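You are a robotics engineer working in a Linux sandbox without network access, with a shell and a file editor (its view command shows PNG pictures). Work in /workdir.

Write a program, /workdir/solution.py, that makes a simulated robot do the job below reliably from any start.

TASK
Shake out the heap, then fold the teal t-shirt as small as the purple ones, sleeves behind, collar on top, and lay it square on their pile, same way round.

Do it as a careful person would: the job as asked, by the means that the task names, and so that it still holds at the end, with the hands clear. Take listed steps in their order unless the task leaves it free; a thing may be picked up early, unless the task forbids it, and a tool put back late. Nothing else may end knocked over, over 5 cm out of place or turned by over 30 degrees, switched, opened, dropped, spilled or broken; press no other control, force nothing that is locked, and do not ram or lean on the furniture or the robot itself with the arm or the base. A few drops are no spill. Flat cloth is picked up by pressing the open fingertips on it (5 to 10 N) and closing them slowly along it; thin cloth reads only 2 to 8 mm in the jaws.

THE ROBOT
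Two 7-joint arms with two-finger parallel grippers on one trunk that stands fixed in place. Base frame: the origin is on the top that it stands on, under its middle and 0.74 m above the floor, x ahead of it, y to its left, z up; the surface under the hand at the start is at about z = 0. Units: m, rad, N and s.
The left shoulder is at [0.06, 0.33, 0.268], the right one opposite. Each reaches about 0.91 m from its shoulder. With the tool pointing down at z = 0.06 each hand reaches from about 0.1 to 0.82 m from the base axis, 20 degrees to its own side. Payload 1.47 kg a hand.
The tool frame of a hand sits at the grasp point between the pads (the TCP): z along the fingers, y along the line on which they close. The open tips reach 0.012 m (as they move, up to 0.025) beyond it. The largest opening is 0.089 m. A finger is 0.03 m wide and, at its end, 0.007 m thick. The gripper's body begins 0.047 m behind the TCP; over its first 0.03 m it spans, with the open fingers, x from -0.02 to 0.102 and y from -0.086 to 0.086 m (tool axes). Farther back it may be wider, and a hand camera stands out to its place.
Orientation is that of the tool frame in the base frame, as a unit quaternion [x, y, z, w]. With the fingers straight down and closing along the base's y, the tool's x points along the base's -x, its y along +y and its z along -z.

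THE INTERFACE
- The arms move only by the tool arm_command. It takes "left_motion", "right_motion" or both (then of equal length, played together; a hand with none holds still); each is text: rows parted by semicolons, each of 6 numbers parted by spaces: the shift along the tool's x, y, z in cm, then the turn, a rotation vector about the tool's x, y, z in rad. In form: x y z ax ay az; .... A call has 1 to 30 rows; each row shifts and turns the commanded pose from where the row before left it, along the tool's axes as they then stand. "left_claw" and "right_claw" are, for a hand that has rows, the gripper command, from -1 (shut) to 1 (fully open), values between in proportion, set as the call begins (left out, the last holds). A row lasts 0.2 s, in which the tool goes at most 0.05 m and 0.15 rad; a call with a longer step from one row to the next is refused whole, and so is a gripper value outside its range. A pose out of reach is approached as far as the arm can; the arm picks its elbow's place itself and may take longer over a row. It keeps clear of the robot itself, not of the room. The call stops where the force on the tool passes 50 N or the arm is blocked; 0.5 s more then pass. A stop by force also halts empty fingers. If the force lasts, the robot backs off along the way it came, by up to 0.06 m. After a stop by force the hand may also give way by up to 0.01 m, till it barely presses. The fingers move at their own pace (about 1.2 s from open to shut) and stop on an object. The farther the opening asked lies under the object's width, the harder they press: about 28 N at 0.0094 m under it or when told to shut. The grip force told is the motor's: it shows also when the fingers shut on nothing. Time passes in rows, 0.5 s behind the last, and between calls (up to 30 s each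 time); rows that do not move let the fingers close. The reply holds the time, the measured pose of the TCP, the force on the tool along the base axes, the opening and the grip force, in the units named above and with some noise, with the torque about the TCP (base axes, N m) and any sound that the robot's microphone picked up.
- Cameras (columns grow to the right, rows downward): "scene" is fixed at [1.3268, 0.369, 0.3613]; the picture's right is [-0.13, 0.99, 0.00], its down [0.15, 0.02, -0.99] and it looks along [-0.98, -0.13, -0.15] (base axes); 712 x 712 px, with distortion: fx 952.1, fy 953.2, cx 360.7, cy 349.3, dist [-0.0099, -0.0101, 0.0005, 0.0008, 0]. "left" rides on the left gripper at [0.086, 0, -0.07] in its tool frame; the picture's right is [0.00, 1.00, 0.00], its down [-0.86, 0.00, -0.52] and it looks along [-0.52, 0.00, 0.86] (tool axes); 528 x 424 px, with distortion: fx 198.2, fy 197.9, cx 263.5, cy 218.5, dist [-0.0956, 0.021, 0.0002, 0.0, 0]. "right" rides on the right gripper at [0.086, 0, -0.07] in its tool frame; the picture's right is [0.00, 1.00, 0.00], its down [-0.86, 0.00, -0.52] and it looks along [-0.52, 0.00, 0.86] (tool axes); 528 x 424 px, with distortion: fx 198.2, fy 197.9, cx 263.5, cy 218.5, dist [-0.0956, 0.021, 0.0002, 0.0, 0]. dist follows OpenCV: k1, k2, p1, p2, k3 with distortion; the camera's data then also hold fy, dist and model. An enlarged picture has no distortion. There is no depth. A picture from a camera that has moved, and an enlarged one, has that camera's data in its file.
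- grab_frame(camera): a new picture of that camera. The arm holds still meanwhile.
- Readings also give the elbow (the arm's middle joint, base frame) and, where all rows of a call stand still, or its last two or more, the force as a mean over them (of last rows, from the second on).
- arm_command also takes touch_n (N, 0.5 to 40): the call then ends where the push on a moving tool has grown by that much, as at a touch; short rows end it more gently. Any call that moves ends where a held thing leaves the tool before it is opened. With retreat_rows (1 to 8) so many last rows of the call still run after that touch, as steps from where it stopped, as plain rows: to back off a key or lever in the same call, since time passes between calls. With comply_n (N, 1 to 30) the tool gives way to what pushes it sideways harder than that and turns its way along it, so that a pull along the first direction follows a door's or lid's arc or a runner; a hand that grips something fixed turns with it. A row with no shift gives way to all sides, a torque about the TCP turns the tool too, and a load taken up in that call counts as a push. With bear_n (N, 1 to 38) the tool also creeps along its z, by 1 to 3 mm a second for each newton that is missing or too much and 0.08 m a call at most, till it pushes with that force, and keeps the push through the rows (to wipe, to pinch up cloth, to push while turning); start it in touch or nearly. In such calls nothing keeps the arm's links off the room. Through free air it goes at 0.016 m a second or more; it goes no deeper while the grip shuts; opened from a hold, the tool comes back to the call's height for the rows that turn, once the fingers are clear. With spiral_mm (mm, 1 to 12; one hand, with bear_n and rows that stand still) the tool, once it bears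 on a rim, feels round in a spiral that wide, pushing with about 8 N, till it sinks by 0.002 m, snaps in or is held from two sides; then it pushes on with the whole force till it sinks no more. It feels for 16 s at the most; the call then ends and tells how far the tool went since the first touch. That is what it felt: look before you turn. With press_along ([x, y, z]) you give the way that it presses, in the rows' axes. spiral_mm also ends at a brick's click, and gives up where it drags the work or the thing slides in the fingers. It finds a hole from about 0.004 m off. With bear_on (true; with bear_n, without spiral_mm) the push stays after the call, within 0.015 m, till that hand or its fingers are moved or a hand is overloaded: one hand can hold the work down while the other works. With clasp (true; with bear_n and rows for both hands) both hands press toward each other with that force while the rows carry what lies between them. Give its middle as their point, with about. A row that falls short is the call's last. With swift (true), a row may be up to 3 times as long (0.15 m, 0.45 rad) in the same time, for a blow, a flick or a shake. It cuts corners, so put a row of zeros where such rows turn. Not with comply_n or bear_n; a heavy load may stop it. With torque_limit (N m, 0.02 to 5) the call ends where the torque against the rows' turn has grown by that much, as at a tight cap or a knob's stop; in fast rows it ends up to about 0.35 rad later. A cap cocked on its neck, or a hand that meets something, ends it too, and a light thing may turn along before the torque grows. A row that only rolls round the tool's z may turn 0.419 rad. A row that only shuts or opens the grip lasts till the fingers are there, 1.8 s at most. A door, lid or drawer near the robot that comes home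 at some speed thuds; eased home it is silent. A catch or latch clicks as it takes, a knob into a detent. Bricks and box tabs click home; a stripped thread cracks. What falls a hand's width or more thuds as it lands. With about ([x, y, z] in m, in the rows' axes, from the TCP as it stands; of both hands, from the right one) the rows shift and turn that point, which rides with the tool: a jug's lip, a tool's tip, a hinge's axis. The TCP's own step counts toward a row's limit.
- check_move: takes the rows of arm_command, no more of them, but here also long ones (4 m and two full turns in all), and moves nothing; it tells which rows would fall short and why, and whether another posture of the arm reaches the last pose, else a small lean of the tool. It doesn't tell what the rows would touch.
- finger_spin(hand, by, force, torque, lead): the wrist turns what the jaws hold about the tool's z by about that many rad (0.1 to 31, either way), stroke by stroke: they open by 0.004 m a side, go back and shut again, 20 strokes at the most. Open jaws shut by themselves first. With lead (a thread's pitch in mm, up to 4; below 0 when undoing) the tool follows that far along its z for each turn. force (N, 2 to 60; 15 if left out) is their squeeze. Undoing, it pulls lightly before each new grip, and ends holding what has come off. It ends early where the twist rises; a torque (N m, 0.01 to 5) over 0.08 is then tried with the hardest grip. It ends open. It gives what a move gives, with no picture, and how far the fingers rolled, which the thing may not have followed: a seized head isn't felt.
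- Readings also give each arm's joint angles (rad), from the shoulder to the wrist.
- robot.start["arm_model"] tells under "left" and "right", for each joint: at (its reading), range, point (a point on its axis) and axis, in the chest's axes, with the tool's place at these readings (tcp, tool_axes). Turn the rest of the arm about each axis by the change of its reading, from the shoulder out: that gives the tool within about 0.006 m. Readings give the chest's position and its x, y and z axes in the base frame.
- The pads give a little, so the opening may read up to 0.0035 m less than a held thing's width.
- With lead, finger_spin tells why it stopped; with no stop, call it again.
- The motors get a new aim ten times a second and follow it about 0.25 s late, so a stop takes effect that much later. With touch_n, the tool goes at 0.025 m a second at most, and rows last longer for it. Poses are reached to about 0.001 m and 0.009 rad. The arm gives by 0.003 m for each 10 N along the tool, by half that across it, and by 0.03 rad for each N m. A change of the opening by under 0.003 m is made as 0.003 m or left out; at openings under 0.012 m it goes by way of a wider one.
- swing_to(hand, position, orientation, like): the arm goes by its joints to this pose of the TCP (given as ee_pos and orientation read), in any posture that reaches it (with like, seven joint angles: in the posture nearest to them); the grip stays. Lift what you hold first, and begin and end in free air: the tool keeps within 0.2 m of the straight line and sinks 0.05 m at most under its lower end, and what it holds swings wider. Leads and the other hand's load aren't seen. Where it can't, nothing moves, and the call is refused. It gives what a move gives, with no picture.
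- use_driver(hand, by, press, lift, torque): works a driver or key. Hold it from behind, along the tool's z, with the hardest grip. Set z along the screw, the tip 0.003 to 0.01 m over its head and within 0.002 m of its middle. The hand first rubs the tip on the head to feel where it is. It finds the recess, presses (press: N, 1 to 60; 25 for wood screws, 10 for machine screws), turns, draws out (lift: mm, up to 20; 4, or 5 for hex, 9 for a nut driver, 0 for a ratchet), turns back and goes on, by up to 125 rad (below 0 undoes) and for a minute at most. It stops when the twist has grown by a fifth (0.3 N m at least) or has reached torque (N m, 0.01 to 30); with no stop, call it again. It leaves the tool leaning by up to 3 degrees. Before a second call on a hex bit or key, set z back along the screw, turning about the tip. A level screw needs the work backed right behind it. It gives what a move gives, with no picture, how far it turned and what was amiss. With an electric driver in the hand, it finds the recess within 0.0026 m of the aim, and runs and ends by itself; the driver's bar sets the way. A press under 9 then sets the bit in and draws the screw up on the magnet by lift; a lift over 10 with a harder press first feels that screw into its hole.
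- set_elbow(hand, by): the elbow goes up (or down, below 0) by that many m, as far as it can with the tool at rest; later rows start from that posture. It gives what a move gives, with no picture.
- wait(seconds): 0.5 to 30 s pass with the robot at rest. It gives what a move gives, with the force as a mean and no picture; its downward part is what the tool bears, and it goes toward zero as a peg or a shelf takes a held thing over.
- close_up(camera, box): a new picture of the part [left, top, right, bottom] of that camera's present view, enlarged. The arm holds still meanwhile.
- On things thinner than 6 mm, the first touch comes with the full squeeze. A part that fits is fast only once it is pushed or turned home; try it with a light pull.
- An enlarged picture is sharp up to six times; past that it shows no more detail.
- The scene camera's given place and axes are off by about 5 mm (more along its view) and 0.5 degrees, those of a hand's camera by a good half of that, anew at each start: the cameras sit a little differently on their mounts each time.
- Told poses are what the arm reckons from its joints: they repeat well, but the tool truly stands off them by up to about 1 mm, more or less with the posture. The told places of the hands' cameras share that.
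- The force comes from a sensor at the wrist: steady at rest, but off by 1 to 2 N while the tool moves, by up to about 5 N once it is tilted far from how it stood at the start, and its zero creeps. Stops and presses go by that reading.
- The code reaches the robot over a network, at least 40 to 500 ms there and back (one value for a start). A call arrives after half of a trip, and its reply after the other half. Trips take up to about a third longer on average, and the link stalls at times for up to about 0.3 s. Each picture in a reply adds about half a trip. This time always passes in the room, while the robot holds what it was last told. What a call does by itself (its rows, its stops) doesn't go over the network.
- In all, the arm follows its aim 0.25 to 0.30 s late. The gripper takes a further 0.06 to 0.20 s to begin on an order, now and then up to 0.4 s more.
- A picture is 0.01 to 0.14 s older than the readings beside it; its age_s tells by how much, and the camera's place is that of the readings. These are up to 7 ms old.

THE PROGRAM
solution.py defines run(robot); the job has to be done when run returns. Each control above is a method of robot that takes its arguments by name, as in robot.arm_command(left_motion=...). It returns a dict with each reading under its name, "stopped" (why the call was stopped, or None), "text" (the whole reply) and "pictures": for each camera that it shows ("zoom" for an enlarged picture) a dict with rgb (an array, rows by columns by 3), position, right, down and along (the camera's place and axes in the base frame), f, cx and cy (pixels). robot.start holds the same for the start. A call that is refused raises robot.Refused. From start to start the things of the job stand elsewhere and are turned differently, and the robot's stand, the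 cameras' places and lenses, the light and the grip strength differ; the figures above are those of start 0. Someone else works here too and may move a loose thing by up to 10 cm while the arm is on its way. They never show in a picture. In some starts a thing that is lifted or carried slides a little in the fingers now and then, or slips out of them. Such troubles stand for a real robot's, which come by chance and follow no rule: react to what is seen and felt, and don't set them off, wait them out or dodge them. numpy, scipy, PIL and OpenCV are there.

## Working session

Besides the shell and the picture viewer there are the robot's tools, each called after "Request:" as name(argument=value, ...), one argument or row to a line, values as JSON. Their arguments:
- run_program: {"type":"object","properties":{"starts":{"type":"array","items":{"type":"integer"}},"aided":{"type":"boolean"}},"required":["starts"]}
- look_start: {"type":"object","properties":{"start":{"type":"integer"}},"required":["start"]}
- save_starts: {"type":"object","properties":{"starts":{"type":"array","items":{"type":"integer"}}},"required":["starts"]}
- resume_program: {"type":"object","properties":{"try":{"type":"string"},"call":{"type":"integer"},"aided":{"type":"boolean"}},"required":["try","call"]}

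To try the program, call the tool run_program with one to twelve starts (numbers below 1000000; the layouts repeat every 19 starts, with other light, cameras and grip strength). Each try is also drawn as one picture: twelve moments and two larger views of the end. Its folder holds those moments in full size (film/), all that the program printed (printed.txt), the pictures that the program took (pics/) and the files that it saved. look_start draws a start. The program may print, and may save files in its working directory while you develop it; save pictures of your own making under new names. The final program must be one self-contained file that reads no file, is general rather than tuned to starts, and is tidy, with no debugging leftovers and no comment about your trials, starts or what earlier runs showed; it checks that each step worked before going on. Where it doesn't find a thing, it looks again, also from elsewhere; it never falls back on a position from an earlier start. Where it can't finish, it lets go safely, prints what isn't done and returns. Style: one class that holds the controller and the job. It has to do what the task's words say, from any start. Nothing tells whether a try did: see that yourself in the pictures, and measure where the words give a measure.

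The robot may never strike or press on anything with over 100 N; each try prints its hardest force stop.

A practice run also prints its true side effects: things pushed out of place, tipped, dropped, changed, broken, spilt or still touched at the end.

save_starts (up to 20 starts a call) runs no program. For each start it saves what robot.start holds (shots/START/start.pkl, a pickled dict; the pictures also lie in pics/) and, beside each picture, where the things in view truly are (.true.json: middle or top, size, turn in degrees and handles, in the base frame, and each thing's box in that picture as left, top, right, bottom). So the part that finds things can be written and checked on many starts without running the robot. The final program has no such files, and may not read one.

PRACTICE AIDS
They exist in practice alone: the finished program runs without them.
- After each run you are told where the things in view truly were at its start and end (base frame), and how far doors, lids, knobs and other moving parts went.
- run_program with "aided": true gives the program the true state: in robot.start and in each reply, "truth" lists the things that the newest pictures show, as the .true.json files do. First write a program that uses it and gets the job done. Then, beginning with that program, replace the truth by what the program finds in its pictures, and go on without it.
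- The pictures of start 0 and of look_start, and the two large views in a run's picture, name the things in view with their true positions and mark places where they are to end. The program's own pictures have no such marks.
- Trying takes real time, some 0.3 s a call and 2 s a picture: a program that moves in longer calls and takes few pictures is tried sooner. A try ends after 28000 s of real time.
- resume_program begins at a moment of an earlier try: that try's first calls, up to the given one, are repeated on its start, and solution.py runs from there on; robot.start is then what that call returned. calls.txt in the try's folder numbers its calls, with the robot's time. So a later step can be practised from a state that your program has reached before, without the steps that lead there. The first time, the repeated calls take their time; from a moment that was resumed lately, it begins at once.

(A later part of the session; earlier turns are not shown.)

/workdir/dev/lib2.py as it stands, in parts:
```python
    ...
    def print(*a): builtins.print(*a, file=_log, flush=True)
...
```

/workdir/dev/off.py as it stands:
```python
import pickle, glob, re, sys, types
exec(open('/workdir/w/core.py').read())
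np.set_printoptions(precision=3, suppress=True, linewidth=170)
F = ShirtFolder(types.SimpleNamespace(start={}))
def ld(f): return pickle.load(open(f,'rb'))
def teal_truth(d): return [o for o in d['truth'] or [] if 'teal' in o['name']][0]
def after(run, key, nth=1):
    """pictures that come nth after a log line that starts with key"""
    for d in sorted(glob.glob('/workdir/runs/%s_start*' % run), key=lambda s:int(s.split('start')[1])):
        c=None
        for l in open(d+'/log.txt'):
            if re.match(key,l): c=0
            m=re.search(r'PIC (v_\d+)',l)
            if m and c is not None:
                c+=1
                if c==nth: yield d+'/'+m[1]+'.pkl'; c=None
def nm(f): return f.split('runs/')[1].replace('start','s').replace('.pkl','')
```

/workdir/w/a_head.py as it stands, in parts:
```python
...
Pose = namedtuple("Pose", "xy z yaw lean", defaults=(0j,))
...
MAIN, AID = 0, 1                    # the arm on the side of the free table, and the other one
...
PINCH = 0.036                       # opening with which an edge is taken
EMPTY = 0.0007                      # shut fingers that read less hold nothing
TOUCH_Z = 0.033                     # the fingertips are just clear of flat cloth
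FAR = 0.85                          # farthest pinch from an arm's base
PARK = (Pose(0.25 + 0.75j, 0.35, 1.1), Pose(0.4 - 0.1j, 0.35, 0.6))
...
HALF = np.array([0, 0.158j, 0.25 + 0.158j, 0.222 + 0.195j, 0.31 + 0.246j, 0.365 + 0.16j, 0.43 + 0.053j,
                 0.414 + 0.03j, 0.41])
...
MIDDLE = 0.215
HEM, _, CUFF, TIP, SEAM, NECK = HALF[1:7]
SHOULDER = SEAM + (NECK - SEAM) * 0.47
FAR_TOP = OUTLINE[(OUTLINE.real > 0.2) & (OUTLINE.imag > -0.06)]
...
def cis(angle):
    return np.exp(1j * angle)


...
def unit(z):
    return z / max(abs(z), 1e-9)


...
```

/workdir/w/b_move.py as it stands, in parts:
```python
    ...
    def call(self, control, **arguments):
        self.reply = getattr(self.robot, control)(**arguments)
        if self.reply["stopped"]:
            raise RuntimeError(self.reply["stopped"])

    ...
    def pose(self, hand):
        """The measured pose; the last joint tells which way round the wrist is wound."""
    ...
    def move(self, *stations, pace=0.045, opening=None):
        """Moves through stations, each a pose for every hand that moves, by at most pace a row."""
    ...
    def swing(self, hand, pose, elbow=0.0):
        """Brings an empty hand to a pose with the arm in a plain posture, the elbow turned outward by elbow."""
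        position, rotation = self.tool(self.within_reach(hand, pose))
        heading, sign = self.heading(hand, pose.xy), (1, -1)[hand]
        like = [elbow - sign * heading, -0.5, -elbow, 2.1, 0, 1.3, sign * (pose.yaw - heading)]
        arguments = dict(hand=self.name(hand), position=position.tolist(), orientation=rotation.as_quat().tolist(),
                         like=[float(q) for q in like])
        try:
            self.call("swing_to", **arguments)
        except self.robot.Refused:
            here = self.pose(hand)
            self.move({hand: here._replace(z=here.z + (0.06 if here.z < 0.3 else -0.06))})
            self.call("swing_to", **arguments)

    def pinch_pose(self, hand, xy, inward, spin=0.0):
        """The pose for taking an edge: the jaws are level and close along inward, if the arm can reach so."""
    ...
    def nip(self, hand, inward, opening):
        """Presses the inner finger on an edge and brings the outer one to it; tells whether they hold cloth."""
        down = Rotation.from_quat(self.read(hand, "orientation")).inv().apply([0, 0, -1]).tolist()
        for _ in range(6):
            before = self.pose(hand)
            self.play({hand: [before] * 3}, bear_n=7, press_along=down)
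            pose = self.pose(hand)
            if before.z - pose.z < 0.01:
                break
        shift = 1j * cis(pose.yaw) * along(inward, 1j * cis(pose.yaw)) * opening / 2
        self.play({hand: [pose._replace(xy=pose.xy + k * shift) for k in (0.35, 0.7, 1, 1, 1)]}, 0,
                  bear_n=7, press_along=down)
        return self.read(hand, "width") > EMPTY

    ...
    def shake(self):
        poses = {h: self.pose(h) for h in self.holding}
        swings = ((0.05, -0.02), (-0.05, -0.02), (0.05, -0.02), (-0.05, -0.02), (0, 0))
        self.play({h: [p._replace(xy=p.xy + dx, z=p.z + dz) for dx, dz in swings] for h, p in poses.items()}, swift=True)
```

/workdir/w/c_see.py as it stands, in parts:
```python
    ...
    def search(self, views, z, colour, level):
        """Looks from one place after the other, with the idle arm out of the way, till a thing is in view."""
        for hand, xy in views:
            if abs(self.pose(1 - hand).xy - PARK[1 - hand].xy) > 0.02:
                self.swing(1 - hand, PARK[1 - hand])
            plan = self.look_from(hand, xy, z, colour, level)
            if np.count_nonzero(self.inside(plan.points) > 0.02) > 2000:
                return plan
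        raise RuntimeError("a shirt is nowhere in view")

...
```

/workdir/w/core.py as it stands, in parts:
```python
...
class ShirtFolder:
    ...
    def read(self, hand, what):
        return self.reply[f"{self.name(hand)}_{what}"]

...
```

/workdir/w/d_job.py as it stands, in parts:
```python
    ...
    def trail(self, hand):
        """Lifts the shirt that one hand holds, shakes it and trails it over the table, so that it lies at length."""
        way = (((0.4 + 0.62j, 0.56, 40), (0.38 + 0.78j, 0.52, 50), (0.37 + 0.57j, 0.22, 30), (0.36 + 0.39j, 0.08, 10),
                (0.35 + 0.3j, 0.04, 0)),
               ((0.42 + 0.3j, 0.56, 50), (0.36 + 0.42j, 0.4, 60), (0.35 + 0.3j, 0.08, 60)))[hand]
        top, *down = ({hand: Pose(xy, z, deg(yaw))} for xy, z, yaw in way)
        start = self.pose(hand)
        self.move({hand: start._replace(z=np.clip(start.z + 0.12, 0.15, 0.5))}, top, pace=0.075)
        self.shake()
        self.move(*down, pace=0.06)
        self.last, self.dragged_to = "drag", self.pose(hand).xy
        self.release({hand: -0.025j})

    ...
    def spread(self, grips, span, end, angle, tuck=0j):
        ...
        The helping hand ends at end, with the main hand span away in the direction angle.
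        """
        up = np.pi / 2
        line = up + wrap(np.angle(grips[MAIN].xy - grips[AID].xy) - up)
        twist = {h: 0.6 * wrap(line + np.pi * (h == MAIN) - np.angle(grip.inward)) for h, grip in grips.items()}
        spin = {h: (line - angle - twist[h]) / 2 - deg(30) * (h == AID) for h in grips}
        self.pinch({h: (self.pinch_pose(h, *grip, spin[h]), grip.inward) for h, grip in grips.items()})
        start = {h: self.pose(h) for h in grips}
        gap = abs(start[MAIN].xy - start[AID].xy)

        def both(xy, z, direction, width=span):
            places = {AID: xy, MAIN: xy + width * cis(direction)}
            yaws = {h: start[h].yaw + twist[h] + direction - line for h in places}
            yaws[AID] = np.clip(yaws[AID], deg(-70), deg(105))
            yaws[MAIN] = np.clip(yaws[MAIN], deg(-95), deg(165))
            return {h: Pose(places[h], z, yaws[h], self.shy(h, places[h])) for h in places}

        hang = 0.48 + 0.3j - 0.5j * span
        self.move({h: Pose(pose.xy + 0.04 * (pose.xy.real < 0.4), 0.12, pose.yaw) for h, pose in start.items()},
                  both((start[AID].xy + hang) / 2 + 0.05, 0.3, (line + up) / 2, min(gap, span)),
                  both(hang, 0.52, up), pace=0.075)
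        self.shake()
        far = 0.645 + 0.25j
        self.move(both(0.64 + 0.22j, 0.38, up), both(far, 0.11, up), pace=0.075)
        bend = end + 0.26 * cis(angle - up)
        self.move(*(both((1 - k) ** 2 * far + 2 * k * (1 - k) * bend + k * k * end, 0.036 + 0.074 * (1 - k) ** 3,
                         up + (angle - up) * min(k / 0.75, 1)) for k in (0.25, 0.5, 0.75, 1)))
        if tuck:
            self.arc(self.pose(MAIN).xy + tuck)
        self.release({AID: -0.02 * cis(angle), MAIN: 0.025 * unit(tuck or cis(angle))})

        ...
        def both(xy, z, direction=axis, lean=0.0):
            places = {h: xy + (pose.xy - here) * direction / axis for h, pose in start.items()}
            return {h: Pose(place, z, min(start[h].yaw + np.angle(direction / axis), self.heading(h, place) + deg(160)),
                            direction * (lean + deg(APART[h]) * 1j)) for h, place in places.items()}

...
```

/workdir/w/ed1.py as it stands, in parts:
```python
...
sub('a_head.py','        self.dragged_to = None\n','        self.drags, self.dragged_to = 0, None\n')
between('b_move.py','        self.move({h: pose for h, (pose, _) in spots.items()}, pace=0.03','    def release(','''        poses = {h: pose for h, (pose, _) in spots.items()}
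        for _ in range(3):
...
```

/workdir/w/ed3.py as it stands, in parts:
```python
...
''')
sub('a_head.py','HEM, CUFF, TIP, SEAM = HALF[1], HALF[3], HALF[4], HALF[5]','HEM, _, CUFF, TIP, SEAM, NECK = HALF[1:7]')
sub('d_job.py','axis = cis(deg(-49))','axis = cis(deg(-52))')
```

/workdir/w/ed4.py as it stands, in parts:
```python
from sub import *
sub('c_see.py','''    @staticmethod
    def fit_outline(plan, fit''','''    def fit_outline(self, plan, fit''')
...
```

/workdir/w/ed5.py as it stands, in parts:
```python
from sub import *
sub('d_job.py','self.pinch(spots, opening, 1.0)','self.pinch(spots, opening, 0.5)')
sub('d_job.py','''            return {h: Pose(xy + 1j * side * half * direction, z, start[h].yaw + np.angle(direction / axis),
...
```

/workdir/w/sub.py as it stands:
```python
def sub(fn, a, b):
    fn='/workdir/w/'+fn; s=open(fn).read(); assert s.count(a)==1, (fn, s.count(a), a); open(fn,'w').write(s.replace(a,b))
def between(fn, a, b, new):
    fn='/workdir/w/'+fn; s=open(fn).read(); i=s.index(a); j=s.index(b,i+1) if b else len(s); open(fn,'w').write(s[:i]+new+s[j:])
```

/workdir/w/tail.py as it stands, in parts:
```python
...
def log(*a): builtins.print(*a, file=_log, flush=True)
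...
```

View /workdir/tmp/a.jpg

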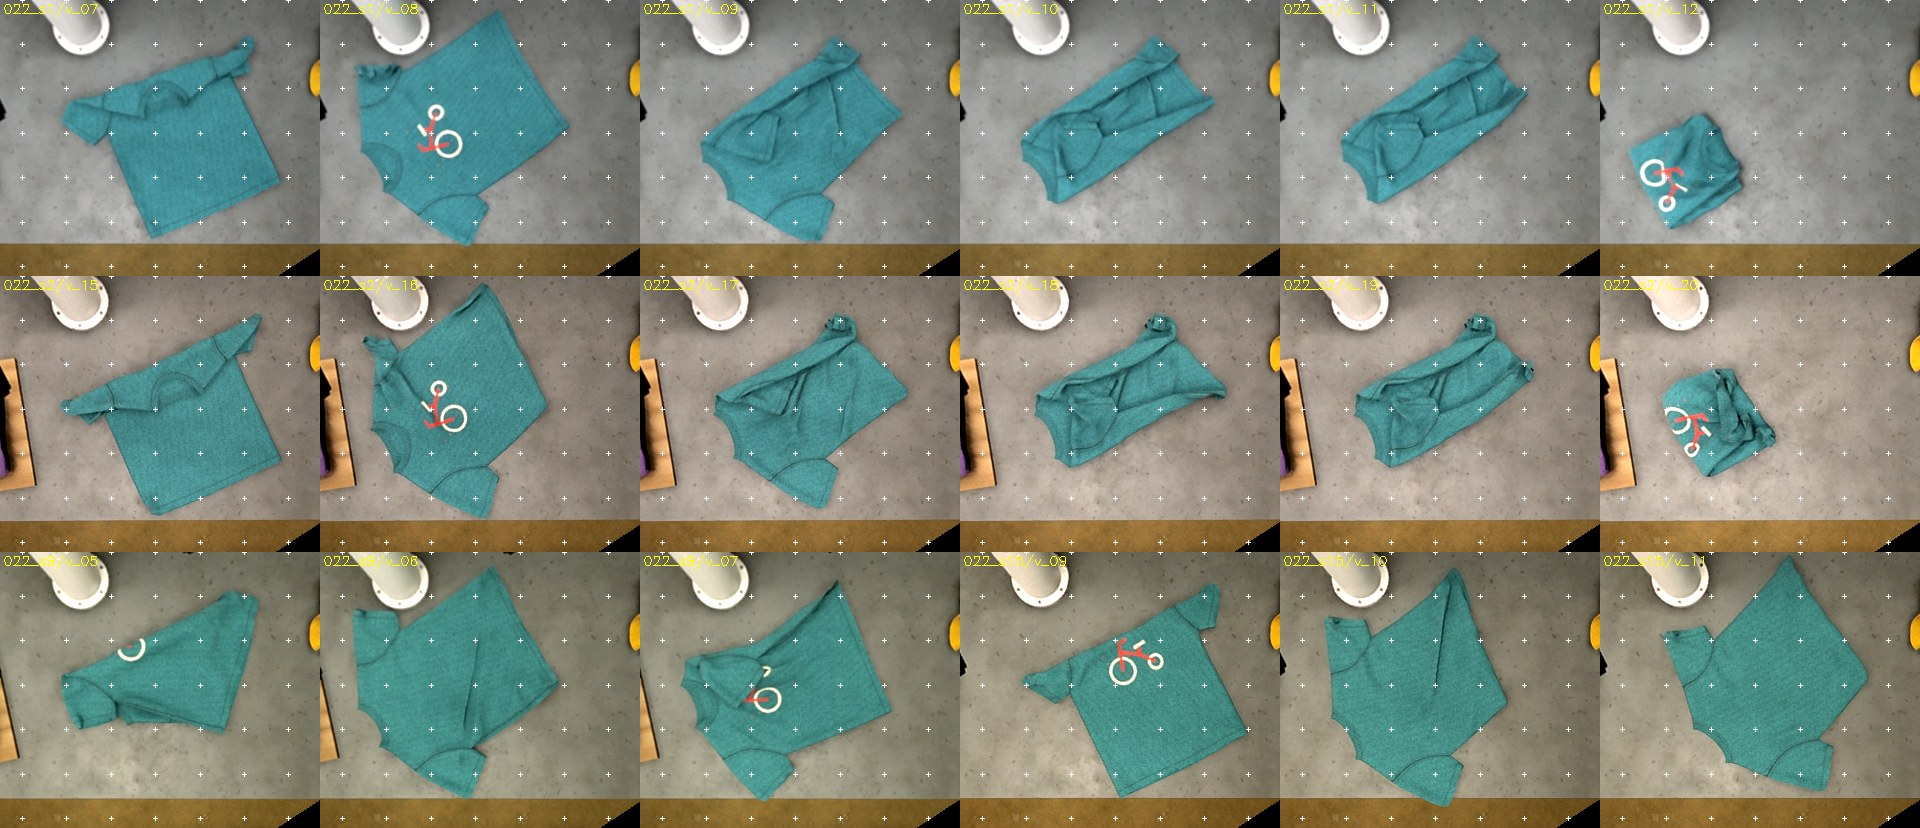

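```bash
cd /workdir && ls runs/021_start11 runs/021_start11/film; python3 - <<'E'
exec(open('/workdir/dev/off.py').read())
for f in sorted(glob.glob('runs/021_start11/v_*.pkl'))[-4:]:
    d=ld(f); print(f)
    for o in d['truth'] or []:
        if 'shirt' in o['name'] or 'pile' in o['name']: print('  ',o)
E
tail -30 runs/021_start11/log.txt | cut -c1-200
```

```text
runs/021_start11:
calls.txt
film
film.png
log.txt
pics
printed.txt
solution.py
v_01.pkl
v_02.pkl
v_03.pkl
v_04.pkl
v_05.pkl
v_06.pkl
v_07.pkl
v_08.pkl
v_09.pkl
v_10.pkl

runs/021_start11/film:
00_145s.png
01_154s.png
02_173s.png
03_185s.png
04_197s.png
05_209s.png
06_233s.png
07_247s.png
08_261s.png
09_278s.png
10_310s.png
11_326s.png
runs/021_start11/v_07.pkl
   {'name': 'teal painting t-shirt', 'centre': [0.404, 0.271, 0.012], 'corners': [[0.529, 0.241, 0.013], [0.422, 0.428, 0.002], [0.258, 0.318, 0.01], [0.356, 0.148, 0.021]], 'top_z': 0.04, 'own_corners': [[0.319, 0.359, 0.01], [0.393, 0.401, 0.016], [0.406, 0.288, 0.005], [0.441, 0.276, 0.028]], 'lies_open': 0.3, 'neck': [0.371, 0.361, 0.009]}
   {'name': 'folded purple t-shirt', 'centre': [0.329, 0.006, 0.04], 'size': [0.189, 0.229, 0.021], 'yaw': 97.0, 'tilt': 0, 'foot_top_z': [0.03, 0.051]}
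   {'name': 'folded purple t-shirt', 'centre': [0.317, -0.003, 0.019], 'size': [0.189, 0.229, 0.021], 'yaw': 94.0, 'tilt': 0, 'foot_top_z': [0.007, 0.031]}
   {'name': 't-shirt board', 'centre': [0.324, 0.001, 0.005], 'size': [0.25, 0.29, 0.009], 'yaw': 95.0, 'tilt': 0, 'foot_top_z': [0.0, 0.009]}
runs/021_start11/v_08.pkl
   {'name': 'teal painting t-shirt', 'centre': [0.404, 0.271, 0.012], 'corners': [[0.529, 0.241, 0.013], [0.422, 0.428, 0.002], [0.258, 0.318, 0.01], [0.356, 0.148, 0.021]], 'top_z': 0.04, 'own_corners': [[0.319, 0.359, 0.01], [0.393, 0.401, 0.016], [0.406, 0.288, 0.005], [0.441, 0.276, 0.028]], 'lies_open': 0.3, 'neck': [0.371, 0.361, 0.009]}
   {'name': 'folded purple t-shirt', 'centre': [0.329, 0.006, 0.04], 'size': [0.189, 0.229, 0.021], 'yaw': 97.0, 'tilt': 0, 'foot_top_z': [0.03, 0.051]}
   {'name': 'folded purple t-shirt', 'centre': [0.317, -0.003, 0.019], 'size': [0.189, 0.229, 0.021], 'yaw': 94.0, 'tilt': 0, 'foot_top_z': [0.007, 0.031]}
   {'name': 't-shirt board', 'centre': [0.324, 0.001, 0.005], 'size': [0.25, 0.29, 0.009], 'yaw': 95.0, 'tilt': 0, 'foot_top_z': [0.0, 0.009]}
runs/021_start11/v_09.pkl
   {'name': 'teal painting t-shirt', 'centre': [0.347, 0.013, 0.058], 'corners': [[0.451, -0.072, 0.049], [0.427, 0.121, 0.057], [0.205, 0.104, 0.058], [0.242, -0.095, 0.028]], 'top_z': 0.083, 'own_corners': [[0.229, -0.07, 0.064], [0.208, 0.071, 0.064], [0.319, 0.031, 0.056], [0.314, 0.01, 0.057]], 'lies_open': 0.32, 'neck': [0.257, 0.013, 0.056]}
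   {'name': 'folded purple t-shirt', 'centre': [0.324, 0.032, 0.04], 'size': [0.189, 0.229, 0.021], 'yaw': 101.0, 'tilt': 0, 'foot_top_z': [0.03, 0.051]}
   {'name': 'folded purple t-shirt', 'centre': [0.313, 0.02, 0.019], 'size': [0.189, 0.229, 0.021], 'yaw': 98.0, 'tilt': 0, 'foot_top_z': [0.007, 0.031]}
   {'name': 't-shirt board', 'centre': [0.32, 0.026, 0.005], 'size': [0.25, 0.29, 0.009], 'yaw': 99.0, 'tilt': 0, 'foot_top_z': [0.0, 0.009]}
runs/021_start11/v_10.pkl
   {'name': 'teal painting t-shirt', 'centre': [0.347, 0.013, 0.058], 'corners': [[0.451, -0.072, 0.049], [0.427, 0.121, 0.057], [0.205, 0.104, 0.058], [0.242, -0.095, 0.028]], 'top_z': 0.083, 'own_corners': [[0.229, -0.07, 0.064], [0.208, 0.071, 0.064], [0.319, 0.031, 0.056], [0.314, 0.01, 0.057]], 'lies_open': 0.32, 'neck': [0.257, 0.013, 0.056]}
   {'name': 'folded purple t-shirt', 'centre': [0.324, 0.032, 0.04], 'size': [0.189, 0.229, 0.021], 'yaw': 101.0, 'tilt': 0, 'foot_top_z': [0.03, 0.051]}
   {'name': 'folded purple t-shirt', 'centre': [0.313, 0.02, 0.019], 'size': [0.189, 0.229, 0.021], 'yaw': 98.0, 'tilt': 0, 'foot_top_z': [0.007, 0.031]}
   {'name': 't-shirt board', 'centre': [0.32, 0.026, 0.005], 'size': [0.25, 0.29, 0.009], 'yaw': 99.0, 'tilt': 0, 'foot_top_z': [0.0, 0.009]}
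  #79 PIC v_07 right {'own_corners': [[0.319, 0.359, 0.01], [0.393, 0.401, 0.016], [0.406, 0.288, 0.005], [0.441, 0.276, 0.028]], 'neck': [0.371, 0.361, 0.009], 'top_z': 0.04, 'lies_open': 0.3}
= find_pile [(0.336,0.009) (0.992,0.129)]
  #80 t=289.6/353 swi r p=[ 0.4  -0.1   0.35] F=[ 0.1 -0.1 -0.5] w=0.0888 e=[ 0.04 -0.33  0.57] q=[ 0.4 -0.2  0.2  1.9  0.   1.4 -0. ]
  #81 t=291.1/354 swi l p=[0.32 0.5  0.45] F=[-0.2  0.2 -0.3] w=0.0248 e=[-0.06  0.27  0.53] q=[-0.5 -0.7 -0.   2.  -0.   1.6  0. ]
  #82 t=293.0/355 arm l p=[0.321 0.5   0.45 ] F=[-0.5  0.2  0. ] w=0.0888 e=[-0.06  0.27  0.53] q=[-0.5 -0.7 -0.   2.  -0.   1.6  0. ]
  #83 PIC v_08 left {'own_corners': [[0.319, 0.359, 0.01], [0.393, 0.401, 0.016], [0.406, 0.288, 0.005], [0.441, 0.276, 0.028]], 'neck': [0.371, 0.361, 0.009], 'top_z': 0.04, 'lies_open': 0.3}
> pinch [{1:[(0.385,0.153,0.033 y28 l12@28) (-0.476,0.879)] 0:[(0.506,0.223,0.033 y28 l8@-152) (-0.476,0.879)]} 0.044 0.500] 
  #84 t=295.1/357 swi l p=[0.518 0.23  0.132] F=[-0.5  0.2 -0.3] w=0.0888 e=[0.17 0.31 0.54] q=[0.2 0.2 0.  2.1 0.1 1.  0.6]
  #85 t=297.6/359 swi r p=[0.367 0.142 0.133] F=[ 0.   0.1 -0.6] w=0.0888 e=[ 0.13 -0.21  0.53] q=[ 1.   0.3 -0.   2.  -0.2  0.7  0.6]
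  #86 t=299.2/362 arm l p=[0.507 0.224 0.034] F=[-0.9  0.9  3.9] w=0.0446 e=[0.21 0.3  0.52] q=[0.2 0.4 0.  2.2 0.1 0.7 0.6]
  #86 t=299.2/362 arm r p=[0.386 0.154 0.035] F=[0.  0.2 2.2] w=0.0436 e=[ 0.16 -0.16  0.49] q=[ 1.   0.5 -0.   2.  -0.2  0.5  0.7]
  #87 t=300.4/368 arm r p=[0.386 0.154 0.035] F=[-1.9 -2.3  8.2] w=0.0439 e=[ 0.16 -0.16  0.49] q=[ 1.   0.5 -0.   2.  -0.2  0.5  0.7]
  #88 t=302.1/378 arm r p=[0.377 0.174 0.035] F=[0.9 0.3 4.3] w=0.0043 e=[ 0.16 -0.15  0.48] q=[ 1.1  0.6 -0.   1.9 -0.2  0.5  0.7]
  #89 t=303.4/385 arm l p=[0.507 0.224 0.033] F=[-1.4  1.1  5.9] w=0.0446 e=[0.21 0.3  0.52] q=[0.2 0.4 0.  2.2 0.1 0.7 0.6]
  #90 t=305.1/397 arm l p=[0.498 0.242 0.036] F=[-1.  -0.7  9.9] w=0.0063 e=[0.2  0.31 0.53] q=[0.2 0.3 0.  2.2 0.1 0.7 0.6]
  #91 t=310.3/430 arm l p=[0.345 0.084 0.327] F=[-0.6  0.1 -0.4] w=0.0053 e=[-0.04  0.32  0.55] q=[ 0.1 -0.5  0.4  2.2  0.3  1.3  2.1]
  #91 t=310.3/430 arm r p=[ 0.364 -0.055  0.327] F=[-0.2  0.3 -0.9] w=0.0036 e=[ 0.04 -0.37  0.56] q=[ 0.9 -0.3 -0.2  2.1  0.1  1.2 -1. ]
  #92 t=312.8/442 arm l p=[0.226 0.067 0.26 ] F=[-0.7  0.2 -0.5] w=0.0053 e=[-0.13  0.35  0.5 ] q=[ 0.3 -0.8  0.5  2.5  0.5  1.3  2.2]
  #92 t=312.8/442 arm r p=[ 0.246 -0.07   0.26 ] F=[ 0.   0.  -0.9] w=0.0036 e=[-0.02 -0.44  0.53] q=[ 0.9 -0.7 -0.1  2.6  0.1  1.1 -0.9]
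  #93 t=315.1/467 arm l p=[0.431 0.094 0.092] F=[-1.7  0.   0.8] w=0.0050 e=[0.2  0.31 0.53] q=[-0.   0.3  0.5  2.1  0.2  1.   2. ]
  #93 t=315.1/467 arm r p=[ 0.45  -0.044  0.09 ] F=[-0.4  0.  -0.3] w=0.0036 e=[ 0.2  -0.22  0.51] q=[ 0.8  0.5 -0.4  1.8  0.5  1.2 -1.5]
  #94 t=316.4/474 arm l p=[0.431 0.094 0.092] F=[-0.7  0.1 -0.3] w=0.0248 e=[0.2  0.31 0.53] q=[-0.   0.3  0.5  2.1  0.2  1.   2. ]
  #94 t=316.4/474 arm r p=[ 0.45  -0.044  0.09 ] F=[-0.4  0.2 -0.8] w=0.0248 e=[ 0.2  -0.22  0.51] q=[ 0.8  0.5 -0.4  1.8  0.5  1.2 -1.5]
  #95 t=317.7/479 arm l p=[0.474 0.106 0.182] F=[-0.7  0.2 -0.5] w=0.0248 e=[0.19 0.31 0.54] q=[-0.1  0.3  0.4  1.8  0.2  1.3  2. ]
  #95 t=317.7/479 arm r p=[ 0.495 -0.049  0.18 ] F=[-0.9  0.8 -1.5] w=0.0248 e=[ 0.21 -0.23  0.5 ] q=[ 0.7  0.5 -0.4  1.6  0.5  1.5 -1.4]
  #96 t=320.9/480 swi l p=[0.249 0.75  0.35 ] F=[-0.7  0.2 -0.1] w=0.0248 e=[0.07 0.36 0.56] q=[-0.9 -0.1 -0.3  1.8 -0.   1.4 -0. ]
  #97 t=323.3/481 swi r p=[0.33 0.03 0.34] F=[ 0.   0.1 -1. ] w=0.0248 e=[ 0.03 -0.34  0.56] q=[ 0.8 -0.3  0.2  2.1  0.   1.1 -0. ]
  #98 t=325.2/482 arm r p=[0.33  0.03  0.341] F=[-0.2  0.1 -1. ] w=0.0888 e=[ 0.03 -0.34  0.56] q=[ 0.8 -0.3  0.2  2.1  0.   1.1 -0. ]
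  #99 PIC v_09 right {'own_corners': [[0.229, -0.07, 0.064], [0.208, 0.071, 0.064], [0.319, 0.031, 0.056], [0.314, 0.01, 0.057]], 'neck': [0.257, 0.013, 0.056], 'top_z': 0.083, 'lies_open': 0.32}
  #100 PIC v_10 scene {'own_corners': [[0.229, -0.07, 0.064], [0.208, 0.071, 0.064], [0.319, 0.031, 0.056], [0.314, 0.01, 0.057]], 'neck': [0.257, 0.013, 0.056], 'top_z': 0.083, 'lies_open': 0.32}
```

```bash
cd /workdir && cat tmp/s1.py tmp/s2.py; sed -n '/fold_in_half/,/recover/p' runs/022_start1/log.txt | cut -c1-220 | head -50
```

```text
exec(open('/workdir/dev/off.py').read())
for run in ('019','022'):
  for f in after(run,'> fold_first_side'):
    d=ld(f); plan=F.plan(d['pic'],F.is_teal,0.006); t=teal_truth(d)
    tops=[F.fit_outline(plan,Fit(plan.points.mean()-cis(deg(a))*MIDDLE,cis(deg(a))),FAR_TOP) for a in (-55,-75)]
    top=max(tops,key=lambda f:f.score)
    g=F.corner(plan,top.origin+top.axis*HEM,top.axis*cis(deg(135)),0.15)
    if g is None: print(nm(f),'none'); continue
    arm=top.origin+top.axis*HALF[2]
    ax=unit(arm-g.xy); hem=F.fit_outline(plan,Fit(g.xy-ax*HEM,ax),FAR_FOOT)
    e=min(abs(complex(*c[:2])-g.xy) for c in t['own_corners'][:2])
    foot=F.corner(plan,top.origin+top.axis*np.conj(HEM),top.axis*cis(deg(225)),0.15)
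    print('%-14s top %.0f %.2f  side %.3f hem %.0f %.2f  true corner off %.3f  hemlen %.3f ang %.0f open %.2f area %d'%(nm(f),np.degrees(np.angle(top.axis)),top.score,abs(arm-g.xy),np.degrees(np.angle(hem.axis)),hem.score,e,abs(foot.xy-g.xy) if foot else 0,np.degrees(np.angle((foot.xy-g.xy)/(arm-g.xy))) if foot else 0,t['lies_open'],len(plan.points)))
import re,glob,subprocess
S={l.split()[0]:l for l in subprocess.run('python3 tmp/s1.py',shell=True,capture_output=True,text=True).stdout.split('\n') if l}
rows=[]
for d in sorted(glob.glob('runs/019_start*')+glob.glob('runs/022_start*')):
    L=open(d+'/log.txt').read().split('\n')
    for i,l in enumerate(L):
        if l.startswith('> spread') and '(0.170,0.255)' in l:
            v=[re.search(r'PIC (v_\d+)',k)[1] for k in L[i:i+45] if 'PIC' in k][:1]
            c=[k for k in L[:i] if k.startswith('= fit_creased')][-1]
            k=d[5:].replace('start','s')+'/'+v[0]
            if k in S: rows.append((float(re.search(r'\} (\S+)',l)[1]),k,re.search(r'th=\S+ n=\S+ off=\S+',c)[0],re.findall(r'G\((\S+ in\S+?)\)',l),re.findall(r' (y-?\d+) ',L[i+1]),' '.join(S[k].split()[1:6])))
for r in sorted(rows): print(*r)
> fold_in_half [plan Fit(O=(0.149,0.658) th=-54 n=0 off=1.000 sc=0.950)] 
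> pinch [{1:[(0.322,0.291,0.033 y36 l12@36) (-0.586,0.810)] 0:[(0.451,0.369,0.033 y36 l8@-144) (-0.586,0.810)]} 0.044 0.500] 
  #146 t=276.9/1550 swi l p=[0.462 0.376 0.132] F=[-0.1 -0.2 -0.1] w=0.0888 e=[0.12 0.34 0.56] q=[-0.2  0.   0.   2.3  0.1  1.   0.4]
  #147 t=279.6/1553 swi r p=[0.306 0.278 0.133] F=[ 0.5 -0.7 -0.6] w=0.0249 e=[ 0.12 -0.13  0.48] q=[ 1.3  0.6 -0.1  1.5 -0.1  0.8  0.6]
  #148 t=281.1/1559 arm l p=[0.45  0.368 0.033] F=[ 0.  -0.1  0. ] w=0.0437 e=[0.17 0.35 0.55] q=[-0.1  0.2  0.   2.4  0.1  0.7  0.4]
  #148 t=281.1/1559 arm r p=[0.322 0.289 0.033] F=[ 0.4 -0.4 -0.7] w=0.0437 e=[ 0.14 -0.1   0.43] q=[ 1.3  0.8 -0.1  1.5 -0.1  0.7  0.6]
  #149 t=282.3/1569 arm r p=[0.322 0.291 0.029] F=[-0.6 -0.8  4.9] w=0.0440 e=[ 0.14 -0.09  0.43] q=[ 1.3  0.8 -0.1  1.5 -0.1  0.6  0.6]
  #150 t=283.9/1583 arm r p=[0.312 0.309 0.03 ] F=[ 0.8 -2.8  6.9] w=0.0036 e=[ 0.14 -0.08  0.42] q=[ 1.3  0.9 -0.1  1.4 -0.1  0.7  0.7]
  #151 t=285.1/1595 arm l p=[0.451 0.369 0.028] F=[-1.7 -0.8  6.8] w=0.0440 e=[0.17 0.35 0.54] q=[-0.1  0.2  0.   2.4  0.1  0.6  0.4]
  #152 t=286.7/1614 arm l p=[0.44  0.387 0.029] F=[-0.9  0.   8.4] w=0.0067 e=[0.16 0.35 0.55] q=[-0.2  0.2  0.   2.5  0.1  0.6  0.4]
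  #153 t=289.8/1650 arm l p=[0.606 0.157 0.106] F=[ 0.  -0.3 -0.4] w=0.0036 e=[0.25 0.29 0.49] q=[0.1 0.5 0.1 1.7 0.  1.  0.9]
  #153 t=289.8/1650 arm r p=[0.478 0.078 0.104] F=[ 0.4 -0.2 -0.5] w=0.0036 e=[ 0.17 -0.21  0.52] q=[ 0.9  0.4 -0.1  1.9 -0.   0.6  0.2]
  #154 t=293.3/1693 arm l p=[0.403 0.437 0.046] F=[ 0.  -0.3  0.9] w=0.0036 e=[0.13 0.35 0.56] q=[-0.2  0.1 -0.1  2.5  0.1  0.7  0.2]
  #154 t=293.3/1693 arm r p=[0.274 0.359 0.046] F=[ 1.  -0.9 -0.5] w=0.0036 e=[ 0.12 -0.08  0.41] q=[ 1.3  0.9 -0.   1.3 -0.2  0.6  0.8]
  #155 t=294.7/1708 arm l p=[0.404 0.437 0.046] F=[0.  0.1 0. ] w=0.0249 e=[0.13 0.35 0.56] q=[-0.2  0.1 -0.1  2.5  0.1  0.7  0.2]
  #155 t=294.7/1708 arm r p=[0.274 0.359 0.046] F=[ 0.2 -0.5 -0.8] w=0.0244 e=[ 0.12 -0.08  0.41] q=[ 1.3  0.9 -0.   1.3 -0.2  0.6  0.8]
  #156 t=296.0/1720 arm l p=[0.391 0.466 0.136] F=[ 0.3  0.  -0.3] w=0.0249 e=[0.07 0.34 0.56] q=[-0.2 -0.1 -0.2  2.5  0.   1.   0.2]
  #156 t=296.0/1720 arm r p=[0.247 0.372 0.136] F=[ 0.7 -0.5 -0.7] w=0.0244 e=[ 0.11 -0.1   0.44] q=[ 1.4  0.8 -0.   1.3 -0.2  0.7  0.8]
> lay_on_pile [(0.586,-0.810)] 
  REFUSED swing_to it found no way there; nothing moved
  #157 t=297.1/1723 arm l p=[0.392 0.465 0.196] F=[ 0.3 -0.4 -0.3] w=0.0249 e=[0.04 0.33 0.56] q=[-0.2 -0.2 -0.2  2.4 -0.   1.1  0.2]
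  REFUSED swing_to it found no way there; nothing moved
! lay_on_pile failed: it found no way there; nothing moved
> recover [] 
```

```bash
cd /workdir/w && mkdir -p old022 && cp a_head.py b_move.py c_see.py d_job.py old022/ && python3 - <<'E'
from sub import *
sub('a_head.py','HEM, _, CUFF, TIP, SEAM, NECK = HALF[1:7]\nSHOULDER = SEAM + (NECK - SEAM) * 0.47','HEM, ARMPIT, CUFF, TIP, SEAM, NECK = HALF[1:7]\nSHOULDER = SEAM + (NECK - SEAM) * 0.58')
sub('a_head.py','EMPTY = 0.0007                      # shut fingers that read less hold nothing\n','EMPTY, FIRM = 0.0007, 0.0015        # shut fingers hold nothing below the one reading, enough above the other\n')
sub('b_move.py','''        try:
            self.call("swing_to", **arguments)
        except self.robot.Refused:
            here = self.pose(hand)
            self.move({hand: here._replace(z=here.z + (0.06 if here.z < 0.3 else -0.06))})
            self.call("swing_to", **arguments)
''','''        for other in (hand, 1 - hand):
            with suppress(self.robot.Refused):
                return self.call("swing_to", **arguments)
            if other not in self.holding:
                here = self.pose(other)
                self.move({other: here._replace(xy=here.xy + 0.08 * unit(PARK[other].xy - here.xy),
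                                                z=here.z + (0.06 if here.z < 0.3 else -0.06))})
        return self.call("swing_to", **arguments)

    def park(self, hand):
        if abs(self.pose(hand).xy - PARK[hand].xy) > 0.02:
            self.swing(hand, PARK[hand])
''')
sub('b_move.py','return self.read(hand, "width") > EMPTY','return self.read(hand, "width") > FIRM')
sub('c_see.py','''            if abs(self.pose(1 - hand).xy - PARK[1 - hand].xy) > 0.02:
                self.swing(1 - hand, PARK[1 - hand])
''','''            self.park(1 - hand)
''')
sub('d_job.py','''        def both(xy, z, direction, width=span):
            places = {AID: xy, MAIN: xy + width * cis(direction)}
''','''        def both(xy, z, direction):
            places = {AID: xy, MAIN: xy + width * cis(direction)}
''')
sub('d_job.py','''        gap = abs(start[MAIN].xy - start[AID].xy)
''','''        width = min(abs(start[MAIN].xy - start[AID].xy) + 0.015, span)
''')
between('d_job.py','        hang = 0.48 + 0.3j - 0.5j * span','        self.shake()\n        far =','''        hang = 0.48 + 0.3j
        self.move({h: Pose(pose.xy + 0.04 * (pose.xy.real < 0.4), 0.12, pose.yaw) for h, pose in start.items()},
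                  both((start[AID].xy + hang - 0.5j * width) / 2 + 0.05, 0.3, (line + up) / 2),
                  both(hang - 0.5j * width, 0.52, up), pace=0.075)
        if width < span - 0.005:
            width = self.stretch(span - width)
''')
E
sed -n '/def spread(/,/def shy/p' d_job.py; cat sub.py; cd ..; python3 - <<'E'
import re,glob,numpy as np
# grip gaps against spans in run 022
for d in sorted(glob.glob('runs/022_start*')):
    L=open(d+'/log.txt').read().split('\n'); o=[]
    for i,l in enumerate(L):
        if l.startswith('> spread'):
            g=[complex(float(a),float(b)) for a,b in re.findall(r'G\(\((\S+?),(\S+?)\)',l)]
            span=float(re.search(r'\} (\S+)',l)[1])
            P={}
            for k in L[i+2:i+25]:
                m=re.search(r'arm (.) p=\[ *(\S+) +(\S+) +(\S+) *\].*w=(\S+)',k)
                if m and float(m[4])<0.05 and float(m[5])<0.012: P[m[1]]=complex(float(m[2]),float(m[3]))
                if m and float(m[4])>0.3: break
            if len(P)==2: o.append('%.3f/%.3f/%.3f'%(span,abs(g[0]-g[1]),abs(P['l']-P['r'])))
    print(d[5:],' '.join(o))
E
```

```text
    def spread(self, grips, span, end, angle, tuck=0j):
        """Lifts the shirt with both hands, shakes it out and lays it down while the hands come in.

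        The helping hand ends at end, with the main hand span away in the direction angle.
        """
        up = np.pi / 2
        line = up + wrap(np.angle(grips[MAIN].xy - grips[AID].xy) - up)
        twist = {h: 0.6 * wrap(line + np.pi * (h == MAIN) - np.angle(grip.inward)) for h, grip in grips.items()}
        spin = {h: (line - angle - twist[h]) / 2 - deg(30) * (h == AID) for h in grips}
        self.pinch({h: (self.pinch_pose(h, *grip, spin[h]), grip.inward) for h, grip in grips.items()})
        start = {h: self.pose(h) for h in grips}
        width = min(abs(start[MAIN].xy - start[AID].xy) + 0.015, span)

        def both(xy, z, direction):
            places = {AID: xy, MAIN: xy + width * cis(direction)}
            yaws = {h: start[h].yaw + twist[h] + direction - line for h in places}
            yaws[AID] = np.clip(yaws[AID], deg(-70), deg(105))
            yaws[MAIN] = np.clip(yaws[MAIN], deg(-95), deg(165))
            return {h: Pose(places[h], z, yaws[h], self.shy(h, places[h])) for h in places}

        hang = 0.48 + 0.3j
        self.move({h: Pose(pose.xy + 0.04 * (pose.xy.real < 0.4), 0.12, pose.yaw) for h, pose in start.items()},
                  both((start[AID].xy + hang - 0.5j * width) / 2 + 0.05, 0.3, (line + up) / 2),
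                  both(hang - 0.5j * width, 0.52, up), pace=0.075)
        if width < span - 0.005:
            width = self.stretch(span - width)
        self.shake()
        far = 0.645 + 0.25j
        self.move(both(0.64 + 0.22j, 0.38, up), both(far, 0.11, up), pace=0.075)
        bend = end + 0.26 * cis(angle - up)
        self.move(*(both((1 - k) ** 2 * far + 2 * k * (1 - k) * bend + k * k * end, 0.036 + 0.074 * (1 - k) ** 3,
                         up + (angle - up) * min(k / 0.75, 1)) for k in (0.25, 0.5, 0.75, 1)))
        if tuck:
            self.arc(self.pose(MAIN).xy + tuck)
        self.release({AID: -0.02 * cis(angle), MAIN: 0.025 * unit(tuck or cis(angle))})

    @staticmethod
    def shy(hand, xy):
def sub(fn, a, b):
    fn='/workdir/w/'+fn; s=open(fn).read(); assert s.count(a)==1, (fn, s.count(a), a); open(fn,'w').write(s.replace(a,b))
def between(fn, a, b, new):
    fn='/workdir/w/'+fn; s=open(fn).read(); i=s.index(a); j=s.index(b,i+1) if b else len(s); open(fn,'w').write(s[:i]+new+s[j:])
022_start1 0.464/0.475/0.416 0.458/0.468/0.433 0.460/0.401/0.376 0.298/0.314/0.310 0.360/0.388/0.365 0.450/0.460/0.425 0.298/0.310/0.307 0.462/0.472/0.438 0.474/0.485/0.449 0.298/0.296/0.290
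022_start12 0.439/0.450/0.414 0.298/0.267/0.262 0.452/0.462/0.416 0.298/0.311/0.303 0.360/0.351/0.332 0.438/0.448/0.412 0.459/0.470/0.436 0.476/0.486/0.449
022_start14 0.480/0.501/0.466 0.460/0.381/0.346 0.251/0.253/0.248 0.360/0.330/0.310 0.480/0.492/0.457 0.298/0.307/0.304 0.360/0.397/0.374 0.453/0.463/0.420 0.480/0.492/0.446 0.298/0.307/0.301
022_start15 0.436/0.446/0.409 0.460/0.319/0.296 0.470/0.480/0.445 0.298/0.318/0.313 0.431/0.442/0.406 0.472/0.482/0.447 0.298/0.306/0.298 0.429/0.440/0.405 0.274/0.299/0.292
022_start16 0.448/0.458/0.400 0.298/0.327/0.300 0.460/0.471/0.429 0.480/0.494/0.459 0.460/0.400/0.371 0.274/0.298/0.293 0.360/0.378/0.359 0.468/0.478/0.443
022_start18 0.446/0.456/0.420 0.298/0.255/0.253 0.445/0.455/0.414 0.298/0.347/0.319 0.360/0.368/0.336 0.480/0.500/0.468 0.480/0.497/0.463 0.298/0.313/0.308
022_start2 0.452/0.462/0.426 0.460/0.449/0.414 0.298/0.255/0.256 0.434/0.444/0.408 0.298/0.300/0.278 0.480/0.501/0.469 0.474/0.484/0.448 0.298/0.303/0.298 0.360/0.327/0.308 0.442/0.452/0.416
022_start4 0.444/0.454/0.418 0.460/0.473/0.440 0.274/0.306/0.295 0.442/0.452/0.416 0.298/0.313/0.305 0.461/0.472/0.436 0.298/0.310/0.305 0.360/0.332/0.313 0.478/0.489/0.456 0.460/0.470/0.424
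022_start5 0.464/0.474/0.439 0.460/0.319/0.297 0.459/0.469/0.433 0.298/0.307/0.304 0.360/0.385/0.364 0.445/0.455/0.422 0.448/0.458/0.423 0.298/0.297/0.290 0.360/0.387/0.366
022_start6 0.454/0.464/0.430 0.274/0.298/0.282 0.450/0.460/0.425 0.298/0.317/0.291 0.360/0.387/0.365 0.424/0.433/0.399 0.480/0.490/0.454 0.298/0.291/0.286 0.360/0.394/0.372 0.470/0.480/0.446
022_start8 0.436/0.446/0.412 0.298/0.312/0.302 0.360/0.386/0.365 0.430/0.440/0.406 0.298/0.348/0.324 0.472/0.482/0.448 0.473/0.484/0.447 0.298/0.292/0.288 0.360/0.382/0.361
022_start9 0.422/0.432/0.395 0.298/0.302/0.297 0.360/0.376/0.354 0.447/0.457/0.396 0.480/0.493/0.459 0.450/0.459/0.426 0.298/0.296/0.290 0.360/0.339/0.318 0.465/0.476/0.438 0.298/0.317/0.306 0.360/0.385/0.364
```

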